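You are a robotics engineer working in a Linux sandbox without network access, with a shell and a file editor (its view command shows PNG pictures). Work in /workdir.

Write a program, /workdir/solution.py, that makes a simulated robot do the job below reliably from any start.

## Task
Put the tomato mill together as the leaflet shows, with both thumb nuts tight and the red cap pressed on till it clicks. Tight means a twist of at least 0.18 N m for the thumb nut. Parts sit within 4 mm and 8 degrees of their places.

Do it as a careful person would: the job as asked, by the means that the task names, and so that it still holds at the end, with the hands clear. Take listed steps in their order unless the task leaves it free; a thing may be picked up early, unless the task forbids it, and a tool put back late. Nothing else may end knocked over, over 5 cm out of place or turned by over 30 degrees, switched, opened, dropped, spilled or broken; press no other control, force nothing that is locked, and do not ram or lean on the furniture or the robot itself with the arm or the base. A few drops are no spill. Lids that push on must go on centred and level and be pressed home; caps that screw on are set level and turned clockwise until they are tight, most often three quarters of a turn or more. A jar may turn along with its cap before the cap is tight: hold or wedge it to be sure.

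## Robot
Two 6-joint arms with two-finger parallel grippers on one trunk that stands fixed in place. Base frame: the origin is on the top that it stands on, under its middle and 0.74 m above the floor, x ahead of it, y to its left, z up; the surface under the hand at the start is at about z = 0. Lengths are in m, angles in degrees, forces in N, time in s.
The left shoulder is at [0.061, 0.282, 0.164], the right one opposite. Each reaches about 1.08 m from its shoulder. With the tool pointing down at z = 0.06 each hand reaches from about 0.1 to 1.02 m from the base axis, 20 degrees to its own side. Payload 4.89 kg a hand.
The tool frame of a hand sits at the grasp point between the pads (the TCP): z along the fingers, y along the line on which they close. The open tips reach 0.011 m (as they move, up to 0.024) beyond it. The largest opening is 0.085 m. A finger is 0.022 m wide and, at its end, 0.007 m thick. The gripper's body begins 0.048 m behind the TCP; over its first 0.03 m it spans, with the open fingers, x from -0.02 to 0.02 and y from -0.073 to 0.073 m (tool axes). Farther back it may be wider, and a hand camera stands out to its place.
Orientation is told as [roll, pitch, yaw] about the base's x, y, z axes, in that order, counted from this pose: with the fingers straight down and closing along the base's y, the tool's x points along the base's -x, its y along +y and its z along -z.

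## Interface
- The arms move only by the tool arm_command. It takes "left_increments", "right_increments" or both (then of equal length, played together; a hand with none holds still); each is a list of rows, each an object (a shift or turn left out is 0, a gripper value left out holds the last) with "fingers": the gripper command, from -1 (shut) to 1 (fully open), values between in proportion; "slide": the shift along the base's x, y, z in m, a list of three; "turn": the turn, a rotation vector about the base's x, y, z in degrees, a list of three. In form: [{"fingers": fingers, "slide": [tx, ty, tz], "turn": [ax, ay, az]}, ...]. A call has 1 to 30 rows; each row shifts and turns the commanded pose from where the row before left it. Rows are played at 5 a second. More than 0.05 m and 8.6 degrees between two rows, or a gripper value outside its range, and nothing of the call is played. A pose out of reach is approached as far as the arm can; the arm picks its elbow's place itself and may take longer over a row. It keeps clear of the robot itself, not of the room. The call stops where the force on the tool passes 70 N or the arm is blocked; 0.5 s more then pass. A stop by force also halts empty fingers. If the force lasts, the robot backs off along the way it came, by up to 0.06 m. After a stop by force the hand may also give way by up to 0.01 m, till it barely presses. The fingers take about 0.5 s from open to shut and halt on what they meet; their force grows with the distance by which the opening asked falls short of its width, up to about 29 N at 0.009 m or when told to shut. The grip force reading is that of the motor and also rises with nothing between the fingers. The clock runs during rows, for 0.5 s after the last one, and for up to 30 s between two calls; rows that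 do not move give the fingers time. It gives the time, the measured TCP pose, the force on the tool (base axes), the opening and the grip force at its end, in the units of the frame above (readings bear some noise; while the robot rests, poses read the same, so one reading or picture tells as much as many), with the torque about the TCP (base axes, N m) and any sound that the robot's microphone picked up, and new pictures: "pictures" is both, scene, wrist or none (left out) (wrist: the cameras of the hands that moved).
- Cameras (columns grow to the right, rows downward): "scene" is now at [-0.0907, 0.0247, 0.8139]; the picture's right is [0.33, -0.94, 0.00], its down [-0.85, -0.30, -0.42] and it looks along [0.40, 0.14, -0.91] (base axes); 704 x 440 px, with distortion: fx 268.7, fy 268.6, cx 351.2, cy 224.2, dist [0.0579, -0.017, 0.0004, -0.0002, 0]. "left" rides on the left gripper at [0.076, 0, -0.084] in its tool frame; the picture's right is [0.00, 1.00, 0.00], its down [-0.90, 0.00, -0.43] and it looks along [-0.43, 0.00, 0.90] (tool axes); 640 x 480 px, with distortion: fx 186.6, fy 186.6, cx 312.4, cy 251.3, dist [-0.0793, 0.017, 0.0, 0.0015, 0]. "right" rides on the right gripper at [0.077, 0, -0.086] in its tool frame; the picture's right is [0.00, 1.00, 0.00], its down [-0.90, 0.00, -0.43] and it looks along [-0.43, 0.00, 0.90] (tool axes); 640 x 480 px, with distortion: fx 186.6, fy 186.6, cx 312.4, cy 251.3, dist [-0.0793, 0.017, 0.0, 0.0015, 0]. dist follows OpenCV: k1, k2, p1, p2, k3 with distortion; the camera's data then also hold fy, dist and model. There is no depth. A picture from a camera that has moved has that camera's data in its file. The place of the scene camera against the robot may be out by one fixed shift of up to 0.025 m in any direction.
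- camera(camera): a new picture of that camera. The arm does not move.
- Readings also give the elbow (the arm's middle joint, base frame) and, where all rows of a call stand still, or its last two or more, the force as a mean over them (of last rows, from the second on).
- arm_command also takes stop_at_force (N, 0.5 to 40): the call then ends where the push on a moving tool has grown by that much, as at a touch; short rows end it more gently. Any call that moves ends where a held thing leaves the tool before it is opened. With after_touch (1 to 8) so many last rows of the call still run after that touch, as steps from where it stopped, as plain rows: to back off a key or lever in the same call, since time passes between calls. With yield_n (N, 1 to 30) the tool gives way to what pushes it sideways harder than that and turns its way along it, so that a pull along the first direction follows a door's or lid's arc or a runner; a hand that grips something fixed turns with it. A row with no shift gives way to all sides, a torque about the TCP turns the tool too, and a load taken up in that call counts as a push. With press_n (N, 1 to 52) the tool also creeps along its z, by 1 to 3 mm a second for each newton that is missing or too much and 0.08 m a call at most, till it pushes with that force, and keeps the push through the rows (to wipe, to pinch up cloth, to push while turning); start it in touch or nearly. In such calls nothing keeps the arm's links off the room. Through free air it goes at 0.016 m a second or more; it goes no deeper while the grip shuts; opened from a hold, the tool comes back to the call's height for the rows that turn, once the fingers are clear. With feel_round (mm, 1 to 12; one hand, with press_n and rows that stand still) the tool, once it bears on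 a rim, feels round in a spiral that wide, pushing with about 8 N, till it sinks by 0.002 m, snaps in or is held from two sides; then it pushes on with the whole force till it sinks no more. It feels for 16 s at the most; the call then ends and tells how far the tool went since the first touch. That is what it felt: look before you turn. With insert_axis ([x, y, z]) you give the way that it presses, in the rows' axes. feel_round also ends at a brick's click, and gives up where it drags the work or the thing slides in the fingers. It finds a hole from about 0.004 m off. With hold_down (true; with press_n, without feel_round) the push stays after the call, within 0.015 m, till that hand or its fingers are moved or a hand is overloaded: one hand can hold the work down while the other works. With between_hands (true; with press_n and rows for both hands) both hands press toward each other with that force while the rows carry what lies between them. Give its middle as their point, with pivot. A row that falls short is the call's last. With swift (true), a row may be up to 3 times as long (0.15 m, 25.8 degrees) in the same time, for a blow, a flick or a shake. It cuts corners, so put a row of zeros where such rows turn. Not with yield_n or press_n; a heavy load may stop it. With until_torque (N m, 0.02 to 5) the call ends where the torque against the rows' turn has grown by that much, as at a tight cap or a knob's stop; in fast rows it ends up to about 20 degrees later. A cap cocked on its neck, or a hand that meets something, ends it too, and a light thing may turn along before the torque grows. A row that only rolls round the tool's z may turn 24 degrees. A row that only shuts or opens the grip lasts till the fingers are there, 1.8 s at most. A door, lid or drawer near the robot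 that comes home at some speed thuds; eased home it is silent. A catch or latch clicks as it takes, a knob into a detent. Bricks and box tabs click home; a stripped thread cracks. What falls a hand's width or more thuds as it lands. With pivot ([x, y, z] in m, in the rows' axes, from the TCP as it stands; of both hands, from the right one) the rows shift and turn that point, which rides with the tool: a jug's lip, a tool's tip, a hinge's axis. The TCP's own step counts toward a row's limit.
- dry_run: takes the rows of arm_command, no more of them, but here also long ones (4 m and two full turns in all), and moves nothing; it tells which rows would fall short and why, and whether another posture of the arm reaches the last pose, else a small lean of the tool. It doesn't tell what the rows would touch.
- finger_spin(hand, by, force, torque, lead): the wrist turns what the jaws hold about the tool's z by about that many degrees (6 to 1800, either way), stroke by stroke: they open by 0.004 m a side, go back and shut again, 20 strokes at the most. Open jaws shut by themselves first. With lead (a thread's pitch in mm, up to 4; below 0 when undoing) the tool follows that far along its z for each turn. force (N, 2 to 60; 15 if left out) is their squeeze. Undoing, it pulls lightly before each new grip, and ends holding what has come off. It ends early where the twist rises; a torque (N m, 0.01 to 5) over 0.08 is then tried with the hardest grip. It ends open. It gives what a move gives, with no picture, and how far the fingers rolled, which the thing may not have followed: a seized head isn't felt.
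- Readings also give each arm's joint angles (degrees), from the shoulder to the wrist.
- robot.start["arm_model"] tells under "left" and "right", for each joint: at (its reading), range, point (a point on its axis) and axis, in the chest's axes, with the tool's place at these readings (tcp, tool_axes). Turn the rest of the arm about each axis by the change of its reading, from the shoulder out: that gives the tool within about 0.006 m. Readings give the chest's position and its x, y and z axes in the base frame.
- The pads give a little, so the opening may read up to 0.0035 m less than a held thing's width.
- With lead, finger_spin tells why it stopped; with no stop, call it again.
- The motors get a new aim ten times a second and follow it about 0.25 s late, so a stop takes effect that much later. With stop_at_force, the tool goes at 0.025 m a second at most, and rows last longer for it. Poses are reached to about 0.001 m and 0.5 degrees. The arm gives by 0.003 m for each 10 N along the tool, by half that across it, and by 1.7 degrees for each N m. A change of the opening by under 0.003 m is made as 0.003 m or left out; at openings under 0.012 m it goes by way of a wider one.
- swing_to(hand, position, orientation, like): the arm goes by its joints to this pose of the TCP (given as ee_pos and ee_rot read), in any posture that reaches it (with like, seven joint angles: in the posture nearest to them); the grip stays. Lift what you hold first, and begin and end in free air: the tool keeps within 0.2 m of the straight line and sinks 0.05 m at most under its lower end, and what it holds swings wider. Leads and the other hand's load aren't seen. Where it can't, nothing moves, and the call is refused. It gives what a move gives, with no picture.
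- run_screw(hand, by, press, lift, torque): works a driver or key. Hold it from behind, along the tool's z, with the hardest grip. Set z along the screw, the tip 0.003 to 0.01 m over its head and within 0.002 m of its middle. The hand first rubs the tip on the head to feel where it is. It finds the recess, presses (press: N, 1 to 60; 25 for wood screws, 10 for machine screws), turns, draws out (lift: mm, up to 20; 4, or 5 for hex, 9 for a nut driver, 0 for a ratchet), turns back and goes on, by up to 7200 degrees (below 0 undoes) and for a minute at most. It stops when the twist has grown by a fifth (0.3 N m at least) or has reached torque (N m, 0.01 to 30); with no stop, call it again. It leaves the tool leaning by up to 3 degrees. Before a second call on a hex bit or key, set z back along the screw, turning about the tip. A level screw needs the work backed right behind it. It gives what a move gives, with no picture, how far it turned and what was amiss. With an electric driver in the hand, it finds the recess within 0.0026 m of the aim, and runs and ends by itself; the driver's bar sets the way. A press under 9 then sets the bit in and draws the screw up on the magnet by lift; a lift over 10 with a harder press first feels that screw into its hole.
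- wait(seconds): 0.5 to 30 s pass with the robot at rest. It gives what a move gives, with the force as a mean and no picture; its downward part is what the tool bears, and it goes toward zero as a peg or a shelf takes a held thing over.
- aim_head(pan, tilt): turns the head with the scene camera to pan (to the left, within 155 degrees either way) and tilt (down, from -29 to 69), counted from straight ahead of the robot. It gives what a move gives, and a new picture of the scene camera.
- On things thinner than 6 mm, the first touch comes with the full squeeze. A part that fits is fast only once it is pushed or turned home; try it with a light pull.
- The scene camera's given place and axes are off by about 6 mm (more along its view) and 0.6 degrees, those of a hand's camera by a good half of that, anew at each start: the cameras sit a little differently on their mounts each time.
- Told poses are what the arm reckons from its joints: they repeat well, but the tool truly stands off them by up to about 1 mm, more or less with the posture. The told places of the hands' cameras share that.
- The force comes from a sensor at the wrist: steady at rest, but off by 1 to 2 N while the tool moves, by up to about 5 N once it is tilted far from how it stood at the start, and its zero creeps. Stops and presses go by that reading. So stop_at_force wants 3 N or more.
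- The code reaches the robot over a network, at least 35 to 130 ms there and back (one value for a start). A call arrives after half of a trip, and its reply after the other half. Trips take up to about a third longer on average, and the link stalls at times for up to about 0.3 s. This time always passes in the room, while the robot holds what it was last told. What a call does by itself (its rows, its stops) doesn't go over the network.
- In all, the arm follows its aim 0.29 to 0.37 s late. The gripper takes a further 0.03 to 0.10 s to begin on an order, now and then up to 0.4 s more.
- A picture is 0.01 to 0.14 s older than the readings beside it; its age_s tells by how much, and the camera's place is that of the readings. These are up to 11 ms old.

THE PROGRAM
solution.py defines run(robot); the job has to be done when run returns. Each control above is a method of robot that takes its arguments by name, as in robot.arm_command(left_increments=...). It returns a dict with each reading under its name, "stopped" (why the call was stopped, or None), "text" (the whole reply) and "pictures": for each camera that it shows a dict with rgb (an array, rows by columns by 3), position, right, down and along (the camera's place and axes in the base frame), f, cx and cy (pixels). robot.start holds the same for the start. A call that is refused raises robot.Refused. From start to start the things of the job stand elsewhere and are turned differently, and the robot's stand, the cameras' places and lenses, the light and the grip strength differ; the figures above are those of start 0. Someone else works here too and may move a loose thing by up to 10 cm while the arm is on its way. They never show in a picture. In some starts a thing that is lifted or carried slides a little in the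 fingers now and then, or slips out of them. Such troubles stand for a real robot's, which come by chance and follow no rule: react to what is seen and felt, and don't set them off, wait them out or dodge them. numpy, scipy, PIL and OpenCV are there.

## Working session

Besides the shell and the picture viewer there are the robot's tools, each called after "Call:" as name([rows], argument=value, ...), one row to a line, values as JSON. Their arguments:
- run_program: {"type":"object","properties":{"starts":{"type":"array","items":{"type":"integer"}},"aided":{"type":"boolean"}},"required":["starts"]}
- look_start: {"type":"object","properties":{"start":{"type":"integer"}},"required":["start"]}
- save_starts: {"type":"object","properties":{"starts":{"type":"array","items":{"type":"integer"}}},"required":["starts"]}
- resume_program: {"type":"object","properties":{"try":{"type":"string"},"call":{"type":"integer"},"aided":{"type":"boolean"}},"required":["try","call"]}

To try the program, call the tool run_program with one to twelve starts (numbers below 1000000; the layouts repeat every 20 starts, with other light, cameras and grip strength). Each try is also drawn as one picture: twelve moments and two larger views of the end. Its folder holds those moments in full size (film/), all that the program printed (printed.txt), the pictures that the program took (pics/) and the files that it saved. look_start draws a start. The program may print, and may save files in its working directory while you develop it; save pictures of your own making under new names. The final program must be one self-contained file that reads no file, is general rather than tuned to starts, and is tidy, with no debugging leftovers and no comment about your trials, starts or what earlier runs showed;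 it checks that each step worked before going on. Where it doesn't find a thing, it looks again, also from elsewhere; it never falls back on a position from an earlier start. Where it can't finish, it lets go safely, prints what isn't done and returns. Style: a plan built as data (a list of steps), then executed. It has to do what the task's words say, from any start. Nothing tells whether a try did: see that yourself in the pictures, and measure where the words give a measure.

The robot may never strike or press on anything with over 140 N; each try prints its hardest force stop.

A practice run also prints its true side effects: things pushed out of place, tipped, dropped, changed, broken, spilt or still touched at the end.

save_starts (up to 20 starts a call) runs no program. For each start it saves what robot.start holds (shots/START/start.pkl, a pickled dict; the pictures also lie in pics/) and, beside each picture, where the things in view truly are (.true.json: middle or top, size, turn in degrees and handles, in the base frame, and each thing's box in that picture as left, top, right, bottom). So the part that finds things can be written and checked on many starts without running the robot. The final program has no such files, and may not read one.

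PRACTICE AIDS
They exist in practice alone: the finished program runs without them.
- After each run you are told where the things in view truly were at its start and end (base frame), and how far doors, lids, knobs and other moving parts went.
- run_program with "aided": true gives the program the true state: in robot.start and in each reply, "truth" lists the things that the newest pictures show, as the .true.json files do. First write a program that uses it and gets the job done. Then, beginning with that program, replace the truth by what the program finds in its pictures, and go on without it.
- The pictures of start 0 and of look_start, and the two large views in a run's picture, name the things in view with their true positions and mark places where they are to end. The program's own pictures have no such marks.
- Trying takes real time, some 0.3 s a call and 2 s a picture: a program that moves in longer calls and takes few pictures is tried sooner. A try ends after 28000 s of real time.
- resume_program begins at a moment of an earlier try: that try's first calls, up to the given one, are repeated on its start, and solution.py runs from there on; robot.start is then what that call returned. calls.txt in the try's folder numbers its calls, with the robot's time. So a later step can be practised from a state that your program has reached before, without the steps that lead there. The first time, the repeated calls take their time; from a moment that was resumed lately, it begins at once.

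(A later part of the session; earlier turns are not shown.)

```bash
cd /workdir; ls; ls src dev; wc -l src/*; cat src/a_head.py src/b_kin.py
```

```text
dev
pics
runs
shots
solution.py
src
start0
v
dev:
__pycache__
base.py
build.sh
chk.py
data.py
hook.py
kin.py
m1.py
m2.py
m3.py
m4.py
meas.py
mk.sh
sol.py
t_cal.py
t_col.py
t_col2.py
t_dry.py
t_find.py
t_find2.py
t_fit.py
t_geo.py
t_held.py
t_ins.py
t_legs.py
t_mask.py
t_mast.py
t_plan.py
t_rel.py
t_self.py
t_surv.py
t_truth.py
t_way.py
t_why.py
t_x.py
v_run.py
vz.py
x_cap.py
x_crank.py
x_dry.py
x_mast.py
x_noise.py
x_nut.py

src:
a_head.py
b_kin.py
c_shapes.py
d_view.py
d_zfind.py
e_arm.py
f_cell.py
g_job.py
   82 src/a_head.py
   86 src/b_kin.py
  208 src/c_shapes.py
  209 src/d_view.py
  132 src/d_zfind.py
  224 src/e_arm.py
  154 src/f_cell.py
  396 src/g_job.py
 1491 total
import heapq
from contextlib import suppress
from dataclasses import dataclass, replace
from functools import cached_property
from itertools import cycle

import cv2
import numpy as np
from scipy.ndimage import gaussian_filter1d
from scipy.spatial.transform import Rotation

UP = np.array([0.0, 0.0, 1.0])
FINGERS_DOWN = np.diag([-1.0, 1.0, -1.0])


class Trouble(Exception):
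    """Something did not go as meant; the step may be tried again."""


class NoWay(Trouble):
    """An arm has no clear way to where it should go, and has stayed where it was."""


def unit(v):
    return v / (np.linalg.norm(v, axis=-1, keepdims=True) + 1e-12)


def wrap(degrees):
    return (degrees + 180.0) % 360.0 - 180.0


def spin(axis, degrees):
    return Rotation.from_rotvec(np.asarray(axis, float) * degrees, degrees=True).as_matrix()


def pose(position=(0, 0, 0), axes=np.eye(3)):
    frame = np.eye(4)
    frame[:3, :3], frame[:3, 3] = axes, position
    return frame


def shifted(frame, by):
    return pose(frame[:3, 3] + by, frame[:3, :3])


def raised(frame, by):
    return shifted(frame, UP * by)


def carry(frame, points):
    """Points given in a frame, in the frame's parent."""
    return np.asarray(points) @ frame[:3, :3].T + frame[:3, 3]


def inverse(frame):
    return np.linalg.inv(frame)


def turn_between(a, b):
    """Rotation vector in degrees, base axes, from frame a to frame b."""
    return Rotation.from_matrix(b[:3, :3] @ a[:3, :3].T).as_rotvec(degrees=True)


def yaw_of(frame):
    """The frame's turn about the vertical, once its tilt is taken out."""
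    return np.degrees(np.arctan2(frame[1, 0] - frame[0, 1], frame[0, 0] + frame[1, 1]))


def tilt_of(frame):
    return np.degrees(np.arccos(np.clip(frame[2, 2], -1, 1)))


def tool_axes(yaw, lean=0.0):
    """Fingers down, the camera looking toward yaw; a lean tips the wrist back, to the camera's side."""
    return spin(UP, yaw) @ spin((0, 1, 0), -lean) @ FINGERS_DOWN


def straight(a, b, step=0.04, angle=8.0):
    """Poses along the straight way from a to b, one for each row."""
    slide, turn = b[:3, 3] - a[:3, 3], turn_between(a, b)
    rows = max(1, int(np.ceil(max(np.linalg.norm(slide) / step, np.linalg.norm(turn) / angle))))
    return [pose(a[:3, 3] + slide * t, spin(turn, t) @ a[:3, :3]) for t in np.arange(1, rows + 1) / rows]


# ---------------------------------------------------------------- the robot's own shape

UPPER_ARM, FOREARM, WRIST_LINK, TOOL_LENGTH = 0.425, 0.392, 0.100, 0.242
SHOULDER_OFFSET, FOREARM_OFFSET, TOOL_OFFSET = 0.138, 0.007, 0.134
CAMERA_AT = np.array([0.076, 0.0, -0.084])
WIDEST = 0.085


def tip_reach(opening):
    """How far the finger tips reach beyond the TCP."""
    return np.interp(opening, [0.017, 0.025, 0.034, 0.055, 0.085], [0.0242, 0.0239, 0.0231, 0.020, 0.011])


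def beads(a, b, radius, count):
    """A row of balls (x, y, z, radius) from a to b; a and b may be stacks of points."""
    a, b = np.asarray(a, float), np.asarray(b, float)
    centres = a[..., None, :] + (b - a)[..., None, :] * np.linspace(0, 1, count)[:, None]
    return np.concatenate([centres, np.full(centres.shape[:-1] + (1,), radius)], -1)


def hand_balls(opening):
    """The gripper and its camera as balls in the tool frame."""
    tip, half = tip_reach(opening), opening / 2
    balls = [beads((0, 0, -0.095), (0, 0, -0.16), 0.041, 4),
             beads((0, -0.012, -0.072), (0, 0.012, -0.072), 0.028, 2),
             beads((0.05, 0, -0.105), CAMERA_AT + (0.004, 0, -0.01), 0.027, 2)]
    for side in (-1, 1):
        for x in (-0.008, 0, 0.008):
            balls.append(beads((x, side * (half + 0.0035), tip - 0.0036), (x, side * (half + 0.0035), tip - 0.036), 0.0037, 6))
        balls.append(beads((0, side * (half + 0.006), tip - 0.014), (0, side * (half + 0.007), tip - 0.032), 0.007, 3))
        balls.append(beads((0, side * (half + 0.016), tip - 0.046), (0, side * (0.042 + half * 0.35), -0.07), 0.017, 4))
    return np.vstack(balls)


def gap(balls, others):
    """The least gap between each stack of balls and a set of other balls."""
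    apart = np.linalg.norm(balls[..., :, None, :3] - others[..., None, :, :3], axis=-1)
    return (apart - balls[..., :, None, 3] - others[..., None, :, 3]).min(axis=(-1, -2))


class Linkage:
    """Where an arm's links lie for given tool poses, in the elbow-up posture that it starts in."""

    MAST = np.vstack([beads((0, 0, 0.01), (0, 0, 0.04), 0.06, 2), beads((0.055, 0, 0.085), (-0.09, 0, 0.085), 0.04, 5),
                      beads((-0.012, 0, 0.12), (-0.143, 0, 0.7), 0.03, 20)])

    def __init__(self, side, start):
        self.sign = 1 if side == "left" else -1
        self.hub = np.add(start["chest position"], start["arm_model"][side]["point"][0])
        self.column = np.vstack([beads(self.hub * (1, 1, 0) + UP * 0.02, self.hub * (1, 1, 0) + UP * 0.05, 0.076, 2),
                                 beads(self.hub - UP * 0.07, self.hub + UP * 0.02, 0.061, 3)])

    def bearing(self, point):
        """Direction of the arm's plane, in degrees, with the wrist over a point."""
        dx, dy = point[..., 0] - self.hub[0], point[..., 1] - self.hub[1]
        aside = np.arcsin(np.minimum(TOOL_OFFSET / np.hypot(dx, dy), 1))
        return np.degrees(np.arctan2(dy, dx) + self.sign * aside)

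    def solve(self, tools):
        """For a stack of tool poses: within the joints' ranges, shoulder and upper arm balls, lower arm balls."""
        along = tools[:, :3, 2]
        wrist = tools[:, :3, 3] - along * TOOL_LENGTH
        bearing = np.radians(self.bearing(wrist))
        out = np.stack([np.cos(bearing), np.sin(bearing), 0 * bearing], 1)
        inward = np.cross(out, UP) * self.sign
        link = unit(np.cross(inward, along)) * self.sign
        knuckle = wrist - link * WRIST_LINK
        ahead, high = ((knuckle - self.hub) * out).sum(1), knuckle[:, 2] - self.hub[2]
        span = np.hypot(ahead, high)
        cosine = (UPPER_ARM ** 2 + span ** 2 - FOREARM ** 2) / (2 * UPPER_ARM * span)
        rise = np.arctan2(high, ahead) + np.arccos(np.clip(cosine, -1, 1))
        elbow = self.hub + UPPER_ARM * (out * np.cos(rise)[:, None] + UP * np.sin(rise)[:, None])
        roll = np.degrees(np.arccos(np.clip(-(tools[:, :3, 0] * link).sum(1), -1, 1)))
        ok = ((span > 0.135) & (span < UPPER_ARM + FOREARM - 0.012) & (ahead > 0.03) & (roll < 168)
              & (np.abs(np.degrees(bearing)) < 168))
        near = knuckle - inward * (TOOL_OFFSET - FOREARM_OFFSET)
        upper = np.concatenate([beads(self.hub + inward * 0.04, self.hub + inward * 0.155, 0.061, 4),
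                                beads(self.hub + inward * SHOULDER_OFFSET, elbow + inward * SHOULDER_OFFSET, 0.052, 12),
                                beads(elbow + inward * 0.02, elbow + inward * 0.15, 0.058, 4)], 1)
        lower = np.concatenate([beads(elbow + inward * FOREARM_OFFSET, near, 0.04, 11),
                                beads(near - inward * 0.02, knuckle, 0.042, 5),
                                beads(knuckle - link * 0.02, wrist, 0.042, 4),
                                beads(wrist - along * 0.025, wrist + along * 0.07, 0.042, 4)], 1)
        return ok, upper, lower
```

```bash
cd /workdir; cat src/c_shapes.py src/d_view.py
```

```text
# ---------------------------------------------------------------- the things' shapes
# Sizes are written in mm and kept in m. A solid tells its signed distance and its edges (points and tangents).

MM = 0.001


def segment(a, b, spacing):
    a, b = np.asarray(a, float), np.asarray(b, float)
    count = max(2, int(np.linalg.norm(b - a) / spacing))
    points = a + (b - a) * ((np.arange(count) + 0.5) / count)[:, None]
    return np.hstack([points, np.tile(unit(b - a), (count, 1))])


def ring(centre, radius, z, spacing):
    count = max(10, int(2 * np.pi * radius / spacing))
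    angle = (np.arange(count) + 0.5) * 2 * np.pi / count
    cos, sin = np.cos(angle), np.sin(angle)
    return np.stack([centre[0] + radius * cos, centre[1] + radius * sin, z + 0 * cos, -sin, cos, 0 * cos], 1)


def overhang(*excess):
    """Signed distance from how far a point lies beyond each pair of faces."""
    excess = np.stack(excess)
    return np.sqrt((np.maximum(excess, 0) ** 2).sum(0)) + np.minimum(excess.max(0), 0)


class Round:
    """A cylinder or cone, perhaps bored. shows: t, b (top, bottom), T, B (the same of the bore), s (sides)."""

    def __init__(self, colour, z, radius, bore=0, at=(0, 0), shows="tbTs"):
        self.colour, self.shows = colour, shows
        self.z, self.at = np.multiply(z, MM), np.multiply(at, MM)
        self.radius, self.bore = np.broadcast_to(radius, 2) * MM, np.broadcast_to(bore, 2) * MM

    def distance(self, p):
        r, z = np.hypot(p[..., 0] - self.at[0], p[..., 1] - self.at[1]), p[..., 2]
        radial = r - np.interp(z, self.z, self.radius)
        if self.bore.any():
            radial = np.maximum(radial, np.interp(z, self.z, self.bore) - r)
        slope = (self.radius[1] - self.radius[0]) / (self.z[1] - self.z[0])
        return overhang(radial / np.hypot(1, slope), np.maximum(self.z[0] - z, z - self.z[1]))

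    def edges(self, eye, spacing):
        rims = {"b": (self.radius[0], 0), "t": (self.radius[1], 1), "B": (self.bore[0], 0), "T": (self.bore[1], 1)}
        found = [ring(self.at, r, self.z[end], spacing) for key, (r, end) in rims.items() if key in self.shows and r]
        dx, dy = eye[:2] - self.at
        level = self.radius[0] + (self.radius[1] - self.radius[0]) * (eye[2] - self.z[0]) / (self.z[1] - self.z[0])
        if "s" in self.shows and abs(level) < np.hypot(dx, dy):
            for angle in np.arctan2(dy, dx) + np.array([-1, 1]) * np.arccos(level / np.hypot(dx, dy)):
                out = np.array([np.cos(angle), np.sin(angle)])
                found.append(segment(*[(*(self.at + out * r), z) for r, z in zip(self.radius, self.z)], spacing))
        return found

    def points(self, spacing):
        levels = np.linspace(*self.z, int(np.ptp(self.z) / spacing) + 2)
        found = []
        for z in levels:
            inner, outer = np.interp(z, self.z, self.bore), np.interp(z, self.z, self.radius)
            count = int((outer - inner) / spacing) + 1
            found += [ring(self.at, inner + (outer - inner) * (k + 0.5) / count, z, spacing) for k in range(count)]
        return np.vstack(found)[:, :3]


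class Hoop:
    """A ring of round wire about the z axis."""

    def __init__(self, colour, z, radius, wire):
        self.colour, self.z, self.radius, self.wire = colour, z * MM, radius * MM, wire * MM

    def distance(self, p):
        return np.hypot(np.hypot(p[..., 0], p[..., 1]) - self.radius, p[..., 2] - self.z) - self.wire

    def edges(self, eye, spacing):
        core = ring((0, 0), self.radius, self.z, spacing)
        aside = np.hstack([unit(np.cross(core[:, 3:], eye - core[:, :3])) * self.wire, 0 * core[:, 3:]])
        return [core + aside, core - aside]

    def points(self, spacing):
        return ring((0, 0), self.radius, self.z, spacing)[:, :3]


class Block:
    """A box, with round holes (x, radius) or a square one marked on its faces, perhaps leant back about x."""

    def __init__(self, colour, x, y, z, holes=(), square=0, lean=0, shows=True):
        self.colour, self.holes, self.square, self.shows = colour, holes, square * MM, shows
        self.low, self.high = np.transpose([x, y, z]) * MM
        self.axes = spin((1, 0, 0), -lean)

    def distance(self, p):
        p = p @ self.axes
        return overhang(*np.moveaxis(np.maximum(self.low - p, p - self.high), -1, 0))

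    def edges(self, eye, spacing):
        if not self.shows:
            return []
        corners = [np.where([i & 1, i & 2, i & 4], self.high, self.low) for i in range(8)]
        found = [segment(corners[i], corners[i | bit], spacing) for i in range(8) for bit in (1, 2, 4) if not i & bit]
        face = self.high[2] if eye[2] > self.high[2] else self.low[2]
        found += [ring((x * MM, 0), radius * MM, face, spacing / 2) for x, radius in self.holes]
        if self.square:
            a = self.square
            found += [segment((a * u, a * v, face), (-a * v, a * u, face), spacing) for u in (-1, 1) for v in (-1, 1)]
        return [np.hstack([e[:, :3] @ self.axes.T, e[:, 3:] @ self.axes.T]) for e in found]

    def points(self, spacing):
        counts = ((self.high - self.low) / spacing).astype(int) + 1
        grid = np.stack(np.meshgrid(*[(np.arange(n) + 0.5) / n for n in counts]), -1).reshape(-1, 3)
        return (self.low + grid * (self.high - self.low)) @ self.axes.T


class Blade:
    """The paddle's blade: five sixths of a turn of a screw."""

    colour, SWEEP, INNER, OUTER = "pale", np.radians(300), 0.014, 0.049

    def height(self, angle):
        return 0.0223 - 0.0188 * angle / self.SWEEP

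    def at(self, radius, angle):
        return np.stack([radius * np.cos(angle), radius * np.sin(angle), self.height(angle) + 0 * radius], -1)

    def distance(self, p):
        r, angle = np.hypot(p[..., 0], p[..., 1]), np.arctan2(p[..., 1], p[..., 0]) % (2 * np.pi)
        past = np.minimum(angle - self.SWEEP, 2 * np.pi - angle) * r
        return overhang(r - self.OUTER, np.abs(p[..., 2] - self.height(angle) + 0.0004) - 0.0008,
                        np.where(angle > self.SWEEP, past, -1))

    def edges(self, eye, spacing):
        angle = np.linspace(0.04, self.SWEEP - 0.04, int(self.SWEEP * self.OUTER / spacing))
        rim = self.at(self.OUTER, angle)
        return [np.hstack([rim, unit(self.at(self.OUTER, angle + 0.01) - rim)])] + [
            segment(self.at(self.INNER + 0.002, end), self.at(self.OUTER, end), spacing / 1.5) for end in (0.0, self.SWEEP)]

    def points(self, spacing):
        return np.vstack([self.at(r, np.linspace(0.1, self.SWEEP - 0.1, int(self.SWEEP * r / spacing) + 2))
                          for r in np.arange(self.OUTER - 0.003, self.INNER, -spacing)])


class Shape:
    """A kind of thing: its solids, and how far apart its edges are sampled."""

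    def __init__(self, solids, spacing):
        self.solids, self.spacing = solids, spacing * MM
        clouds = [solid.points(self.spacing * 2) for solid in solids]
        self.cloud = np.vstack(clouds)
        self.colours = np.concatenate([[solid.colour] * len(cloud) for solid, cloud in zip(solids, clouds)])
        self.middle = (self.cloud.min(0) + self.cloud.max(0)) / 2
        self.extent = np.linalg.norm(self.cloud - self.middle, axis=1).max() + self.spacing * 2

    def distance(self, points):
        return np.min([solid.distance(points) for solid in self.solids], axis=0)

    def edges(self, eye):
        return np.vstack([edge for solid in self.solids for edge in solid.edges(eye, self.spacing)])


STUD_X, STUD_TOP, RIM_TOP, LEDGE = 0.102, 0.154, 0.130, 0.070

SHAPES = {
    "bowl": Shape([Hoop("blue", 128.2, 87.9, 3.4),
                   Round("pale", (77.6, 126.3), (56.5, 87.5), (53.8, 85.2), shows="B"),
                   Round("pale", (66.7, 70), 56.5, 45.7, shows="B"),
                   Round("pale", (70, 77.6), 56.5, 53.8, shows="")]
                  + [Block("blue", sorted((s * 88, s * 115.8)), (-12.75, 12.75), (122, 129.7)) for s in (-1, 1)]
                  + [Round("pale", (130, 154), 3, at=(s * 102, 0), shows="s") for s in (-1, 1)]
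                  + [Round("black", z, r, at=(s * at, t * at), shows="") for s in (-1, 1) for t in (-1, 1)
                     for z, r, at in (((0, 8), 12, 72.5), ((8, 55), 8, 70), ((55, 100), 10, 64))], 4),
    "sieve": Shape([Round("pale", (0, 2.6), 52.8, shows="tb"), Round("pale", (2.6, 18.5), 11, 4.5, shows="tTs")], 3),
    "paddle": Shape([Blade(), Round("pale", (0, 14), 3.7, shows=""), Round("pale", (14, 23.2), 14.2, shows="t"),
                     Round("pale", (23.2, 68.6), 6.35, shows="ts"),
                     Block("pale", (-4.25, 4.25), (-4.25, 4.25), (68.6, 80)),
                     Round("pale", (80, 90), 2.6, shows="ts")], 3),
    "spring": Shape([Round("black", (1.5, 31.5), 10.2, 7.2, shows="tbs")], 2),
    "bridge": Shape([Block("blue", (-115.9, 115.9), (-12.95, 12.95), (0, 8), holes=((-102, 3.6), (0, 7.05), (102, 3.6)))], 4),
    "nut": Shape([Round("brass", (5, 16), 11.9, 3.7), Round("brass", (0, 5), 7, 3.7, shows="")], 2),
    "crank": Shape([Block("pale", (-12, 12), (-12, 12), (0, 10.3), square=4.4),
                    Block("pale", (12, 76), (-6.75, 6.75), (0, 5)),
                    Round("wood", (5, 28), (9, 12.3), at=(68, 0), shows="s"),
                    Round("wood", (28, 46), (12.3, 8), at=(68, 0), shows="ts")], 2.5),
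    "cap": Shape([Round("red", (0, 13.7), 10.8), Round("red", (13.7, 18), (10.8, 7.8), shows="ts")], 2),
    "paddle holder": Shape([Round("wood", (0, 6), 45, shows="tb"), Round("wood", (6, 28), 10, 4.5, shows="tTs")], 3),
    "bridge holder": Shape([Block("wood", (s * 55 - 6, s * 55 + 6), (-30, 30), (0, 12)) for s in (-1, 1)]
                           + [Block("wood", (-49, 49), (s * 26 - 4, s * 26 + 4), (0, 5)) for s in (-1, 1)], 4),
    "leaflet": Shape([Block("pale", (-210, 210), (0, 3), (0, 298), lean=27.5),
                      Block("pale", (-210, 210), (80, 190), (0, 120), shows=False)], 10),
}


class Thing:
    """A shape at a pose."""

    def __init__(self, kind, frame):
        self.kind, self.shape, self.frame = kind, SHAPES[kind], frame
        self.merit = 0.0

    @property
    def middle(self):
        return carry(self.frame, self.shape.middle)

    def distance(self, points, within=0.06):
        """Signed distance of points in the base frame; beyond `within` only a lower bound."""
        apart = np.linalg.norm(points - self.middle, axis=-1) - self.shape.extent
        near = apart < within
        apart[near] = self.shape.distance(carry(inverse(self.frame), points[near]))
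        return apart


# ---------------------------------------------------------------- pictures

TABLE_COLOUR = np.array([1.0, 0.84, 0.42], np.float32)

# Middle and spread of log(red / green), log(blue / green) and log(green) in a balanced picture.
COLOURS = {"table": ((0.17, -0.66, -0.14), (0.025, 0.06, 0.35)),
           "pale": ((0.08, -0.32, -0.35), (0.035, 0.11, 0.45)),
           "black": ((0.15, -0.43, -1.5), (0.07, 0.17, 0.4)),
           "blue": ((-0.11, 0.12, -0.75), (0.09, 0.12, 0.4)),
           "wood": ((0.36, -0.62, -0.72), (0.1, 0.13, 0.3)),
           "brass": ((0.26, -0.95, -0.3), (0.06, 0.17, 0.35)),
           "red": ((1.05, -0.45, -1.2), (0.22, 0.2, 0.35))}


def sample(image, uv):
    """An image's values at any stack of pixel places."""
    flat = uv.reshape(-1, 2).astype(np.float32)
    padded = np.resize(flat, (len(flat) // 1024 + 1, 1024, 2))
    values = cv2.remap(image, padded, None, cv2.INTER_LINEAR, borderMode=cv2.BORDER_REPLICATE)
    return values.reshape(-1, *image.shape[2:])[:len(flat)].reshape(uv.shape[:-1] + image.shape[2:])


def blur(image, sigma):
    return cv2.GaussianBlur(image, (0, 0), sigma)


def balanced(rgb):
    """The picture with light and colour cast taken out, going by the yellow table."""
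    pixels = blur(rgb, 2)[::4, ::4].reshape(-1, 3) + 1
    red, green, blue = pixels.T
    yellow = np.where((green < red * 1.02) & (green > red * 0.68) & (red > np.median(red) * 0.7), 1 - blue / green, 0)
    return rgb * TABLE_COLOUR / np.median(pixels[yellow >= np.percentile(yellow, 95) - 0.1], axis=0)


def gripper_hulls(opening):
    """Convex pieces, in the tool frame, that cover the gripper as its camera sees it."""
    tip, half = tip_reach(opening), opening / 2
    pieces = [[(x, y, z) for x in (-0.03, 0.03) for y in (-0.04, 0.04) for z in (-0.059, -0.1)]]
    for side in (-1, 1):
        pad = [(half, tip), (half + 0.007, tip), (half + 0.013, tip - 0.012), (half, tip - 0.04), (half + 0.014, tip - 0.04)]
        link = [(half + 0.001, tip - 0.04), (half + 0.03, tip - 0.044), (0.004 + half / 8, -0.075), (0.08 + half / 4, -0.095)]
        pieces += [[(x, side * y, z) for x in (-0.011, 0.011) for y, z in pad],
                   [(x, side * y, z) for x in (-0.012, 0.014) for y, z in link]]
    return [np.array(piece) for piece in pieces]


class View:
    """A picture of a hand's camera, with the hand's pose and the robot's balls when it was taken."""

    def __init__(self, picture, tool, opening, robot, mount):
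        self.rgb = balanced(picture["rgb"].astype(np.float32))
        self.glare = (picture["rgb"].min(2) > 215).astype(np.float32)
        self.lens = picture["f"], picture["fy"], picture["cx"], picture["cy"], picture["dist"]
        self.told = pose(picture["position"], np.transpose([picture["right"], picture["down"], picture["along"]]))
        self.tool, self.opening, self.robot, self.load = tool, opening, robot, None
        self.set_mount(mount)

    def set_mount(self, mount):
        """Correct the camera's told place, and mark the pixels that the gripper leaves free."""
        self.frame = self.told @ mount
        self.eye = self.frame[:3, 3]
        self.free = np.zeros(self.rgb.shape[:2], np.float32)
        self.free[4:-4, 4:-4] = 1
        for piece in gripper_hulls(self.opening):
            cv2.fillConvexPoly(self.free, cv2.convexHull(self.project(carry(self.tool, piece)).astype(np.int32)), 0)
        self.free = cv2.erode(self.free, np.ones((3, 3)))

    def project(self, points, frame=None):
        frame = self.frame if frame is None else frame
        local = (points - frame[:3, 3]) @ frame[:3, :3]
        depth = np.maximum(local[..., 2], 1e-3)
        x, y = np.clip(local[..., 0] / depth, -9, 9), np.clip(local[..., 1] / depth, -9, 9)
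        fx, fy, cx, cy, (k1, k2, p1, p2, _) = self.lens
        r2 = np.minimum(x * x + y * y, 6)
        bulge = 1 + r2 * (k1 + k2 * r2)
        return np.stack([fx * (x * bulge + 2 * p1 * x * y + p2 * (r2 + 2 * x * x)) + cx,
                         fy * (y * bulge + 2 * p2 * x * y + p1 * (r2 + 2 * y * y)) + cy], -1)

    def shows(self, points, things):
        """Which points lie in the picture with neither the robot nor one of the things before them."""
        shown = sample(self.free, self.project(points)) > 0.99
        points = points[shown]
        rays, lengths = unit(self.eye - points), np.linalg.norm(self.eye - points, axis=1)[:, None]

        def chords(centres, radii):
            from_eye = rays @ (self.eye - centres).T
            half = np.sqrt(np.maximum(radii ** 2 - ((self.eye - centres) ** 2).sum(1) + from_eye ** 2, 0))
            return np.maximum(lengths - from_eye - half, 0.0012), np.minimum(lengths - from_eye + half, lengths)

        clear = np.greater_equal(*chords(self.robot[:, :3], self.robot[:, 3])).all(1)
        for thing in [*things, self.load] if self.load else things:
            gone, end = np.squeeze(chords(thing.middle[None], thing.shape.extent), -1)
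            for _ in range(30):
                live = np.flatnonzero(clear & (gone < end))
                if not len(live):
                    break
                apart = thing.distance(points[live] + rays[live] * gone[live, None])
                clear[live[apart < -0.0002]] = False
                gone[live] += np.maximum(apart, 0) + 0.0012
        shown[shown] = clear
        return shown

    def level(self, points, height):
        """Where the camera's rays through the points pass a height."""
        return self.eye + (points - self.eye) * (height - self.eye[2]) / (points[..., 2:] - self.eye[2])

    def outline(self, thing, things=None):
        """The thing's edge points in its own frame, their pixels and normals; given things, only those shown."""
        edges = thing.shape.edges(carry(inverse(thing.frame), self.eye))
        if things is not None:
            edges = edges[self.shows(carry(thing.frame, edges[:, :3]), [thing, *things])]
        return edges

    def trace(self, frame, edges, camera=None):
        """Where edge points fall in the picture, and the edges' normals there."""
        uv = self.project(carry(frame, edges[:, :3]), camera)
        along = unit(self.project(carry(frame, edges[:, :3] + edges[:, 3:] * 1e-4), camera) - uv)
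        return uv, along[:, ::-1] * (-1, 1)

    def nearest_edges(self, uv, normals, radius):
        """For each pixel place, how far along its normal the likeliest edge lies, and how strong it is."""
        steps = np.arange(-radius - 2, radius + 2.01, 0.25)
        line = uv[:, None] + normals[:, None] * steps[:, None]
        profile = sum(sample(self.rgb, line + normals[:, None, ::-1] * (-k, k)) for k in (-1, 0, 1)) / 3
        slope = np.linalg.norm(gaussian_filter1d(profile, 2.5, axis=1, order=1), axis=2) * 4
        before, here, after = slope[:, 7:-9], slope[:, 8:-8], slope[:, 9:-7]
        merit = np.sqrt(here) * (here >= before) * (here > after) * np.exp(-0.85 * (steps[8:-8] / radius) ** 2)
        best = np.arange(len(uv)), merit.argmax(1)
        bend = np.minimum(before[best] - 2 * here[best] + after[best], -1e-9)
        return steps[8:-8][best[1]] + 0.125 * (before[best] - after[best]) / bend, here[best] * (merit[best] > 0)

    @cached_property
    def grain(self):
        """At each pixel, the direction across the edge there as a doubled angle; short where there is no edge."""
        smooth = blur(self.rgb, 0.7)
        du, dv = cv2.Sobel(smooth, -1, 1, 0, scale=1 / 8), cv2.Sobel(smooth, -1, 0, 1, scale=1 / 8)
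        uu, vv, uv = (blur(product.sum(2), 0.9) for product in (du * du, dv * dv, du * dv))
        return np.dstack([uu - vv, 2 * uv]) / (uu + vv + 0.03 ** 2)[..., None]

    @cached_property
    def soft_grain(self):
        return blur(self.grain * self.free[..., None], 0.8)

    @cached_property
    def tints(self):
        """For each colour, how likely each pixel is to show it."""
        red, green, blue = np.moveaxis(np.log(blur(self.rgb, 0.7) + 0.02), -1, 0)
        features = np.dstack([red - green, blue - green, green])
        odds = {name: (1 + (((features - np.float32(middle)) / np.float32(spread)) ** 2).sum(2) / 8) ** -5.5
                      / np.float32(np.prod(spread) ** 0.5) for name, (middle, spread) in COLOURS.items()}
        total = sum(odds.values()) + 0.05
        return {name: chance / total for name, chance in odds.items()}


def doubled(normals):
    """Directions as their doubled angles, so that opposite ones are alike."""
    return np.stack([normals[:, 0] ** 2 - normals[:, 1] ** 2, 2 * normals[:, 0] * normals[:, 1]], -1)


def nudged(frame, step):
    """A frame shifted (m) and turned (degrees) along its own axes."""
    return frame @ pose(step[:3], spin(step[3:], 1))


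def settle_on(misfit, spread, start, scale):
    """Robust least squares, each unknown held near zero within its spread."""
    free = np.flatnonzero(spread)
    x, probes = start.copy(), np.diag(spread * 1e-3)[free]
    for _ in range(4):
        error = misfit(x)
        slopes = np.stack([misfit(x + probe) - error for probe in probes], 1) * 1e3
        weighted = slopes.T / (1 + (error / scale) ** 2) / (2 * scale) ** 2
        step = np.linalg.solve(weighted @ slopes + np.eye(len(free)), weighted @ error + x[free] / spread[free])
        x[free] -= spread[free] * step
    return x


def fit(views, thing, spread, things=(), radii=(4, 2.5, 1.5, 1.5), about=None, mount=np.zeros(6)):
    """Move a thing till its edges lie on those in the views; with `mount`, the views' camera too.

    spread: how far it may be off along and about each axis of the frame `about` (else its own), in m and degrees.
    Gives the thing as fitted and the change to the camera's mount.
    """
    about = thing.frame if about is None else about
    within = inverse(about) @ thing.frame
    x, outlines = np.zeros(12), []
    for turn, radius in enumerate(radii):
        now = Thing(thing.kind, nudged(about, x[:6]) @ within)
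        if turn % 2 == 0:
            outlines = [(view, view.outline(now, things)) for view in views]
        matches = []
        for view, edges in outlines:
            if len(edges):
                uv, normals = view.trace(now.frame, edges, nudged(view.frame, x[6:]))
                offsets, strength = view.nearest_edges(uv, normals, radius)
                real = strength > 0.02
                matches.append((view, edges[real, :3], (uv + normals * offsets[:, None])[real], normals[real]))
        if not matches:
            break

        def misfit(trial):
            frame = nudged(about, trial[:6]) @ within
            return np.concatenate([((view.project(carry(frame, points), nudged(view.frame, trial[6:])) - uv) * normals).sum(1)
                                   for view, points, uv, normals in matches])

        x = settle_on(misfit, np.r_[spread, mount], x, max(0.35, radius / 5))
    return Thing(thing.kind, nudged(about, x[:6]) @ within), nudged(np.eye(4), x[6:])
```

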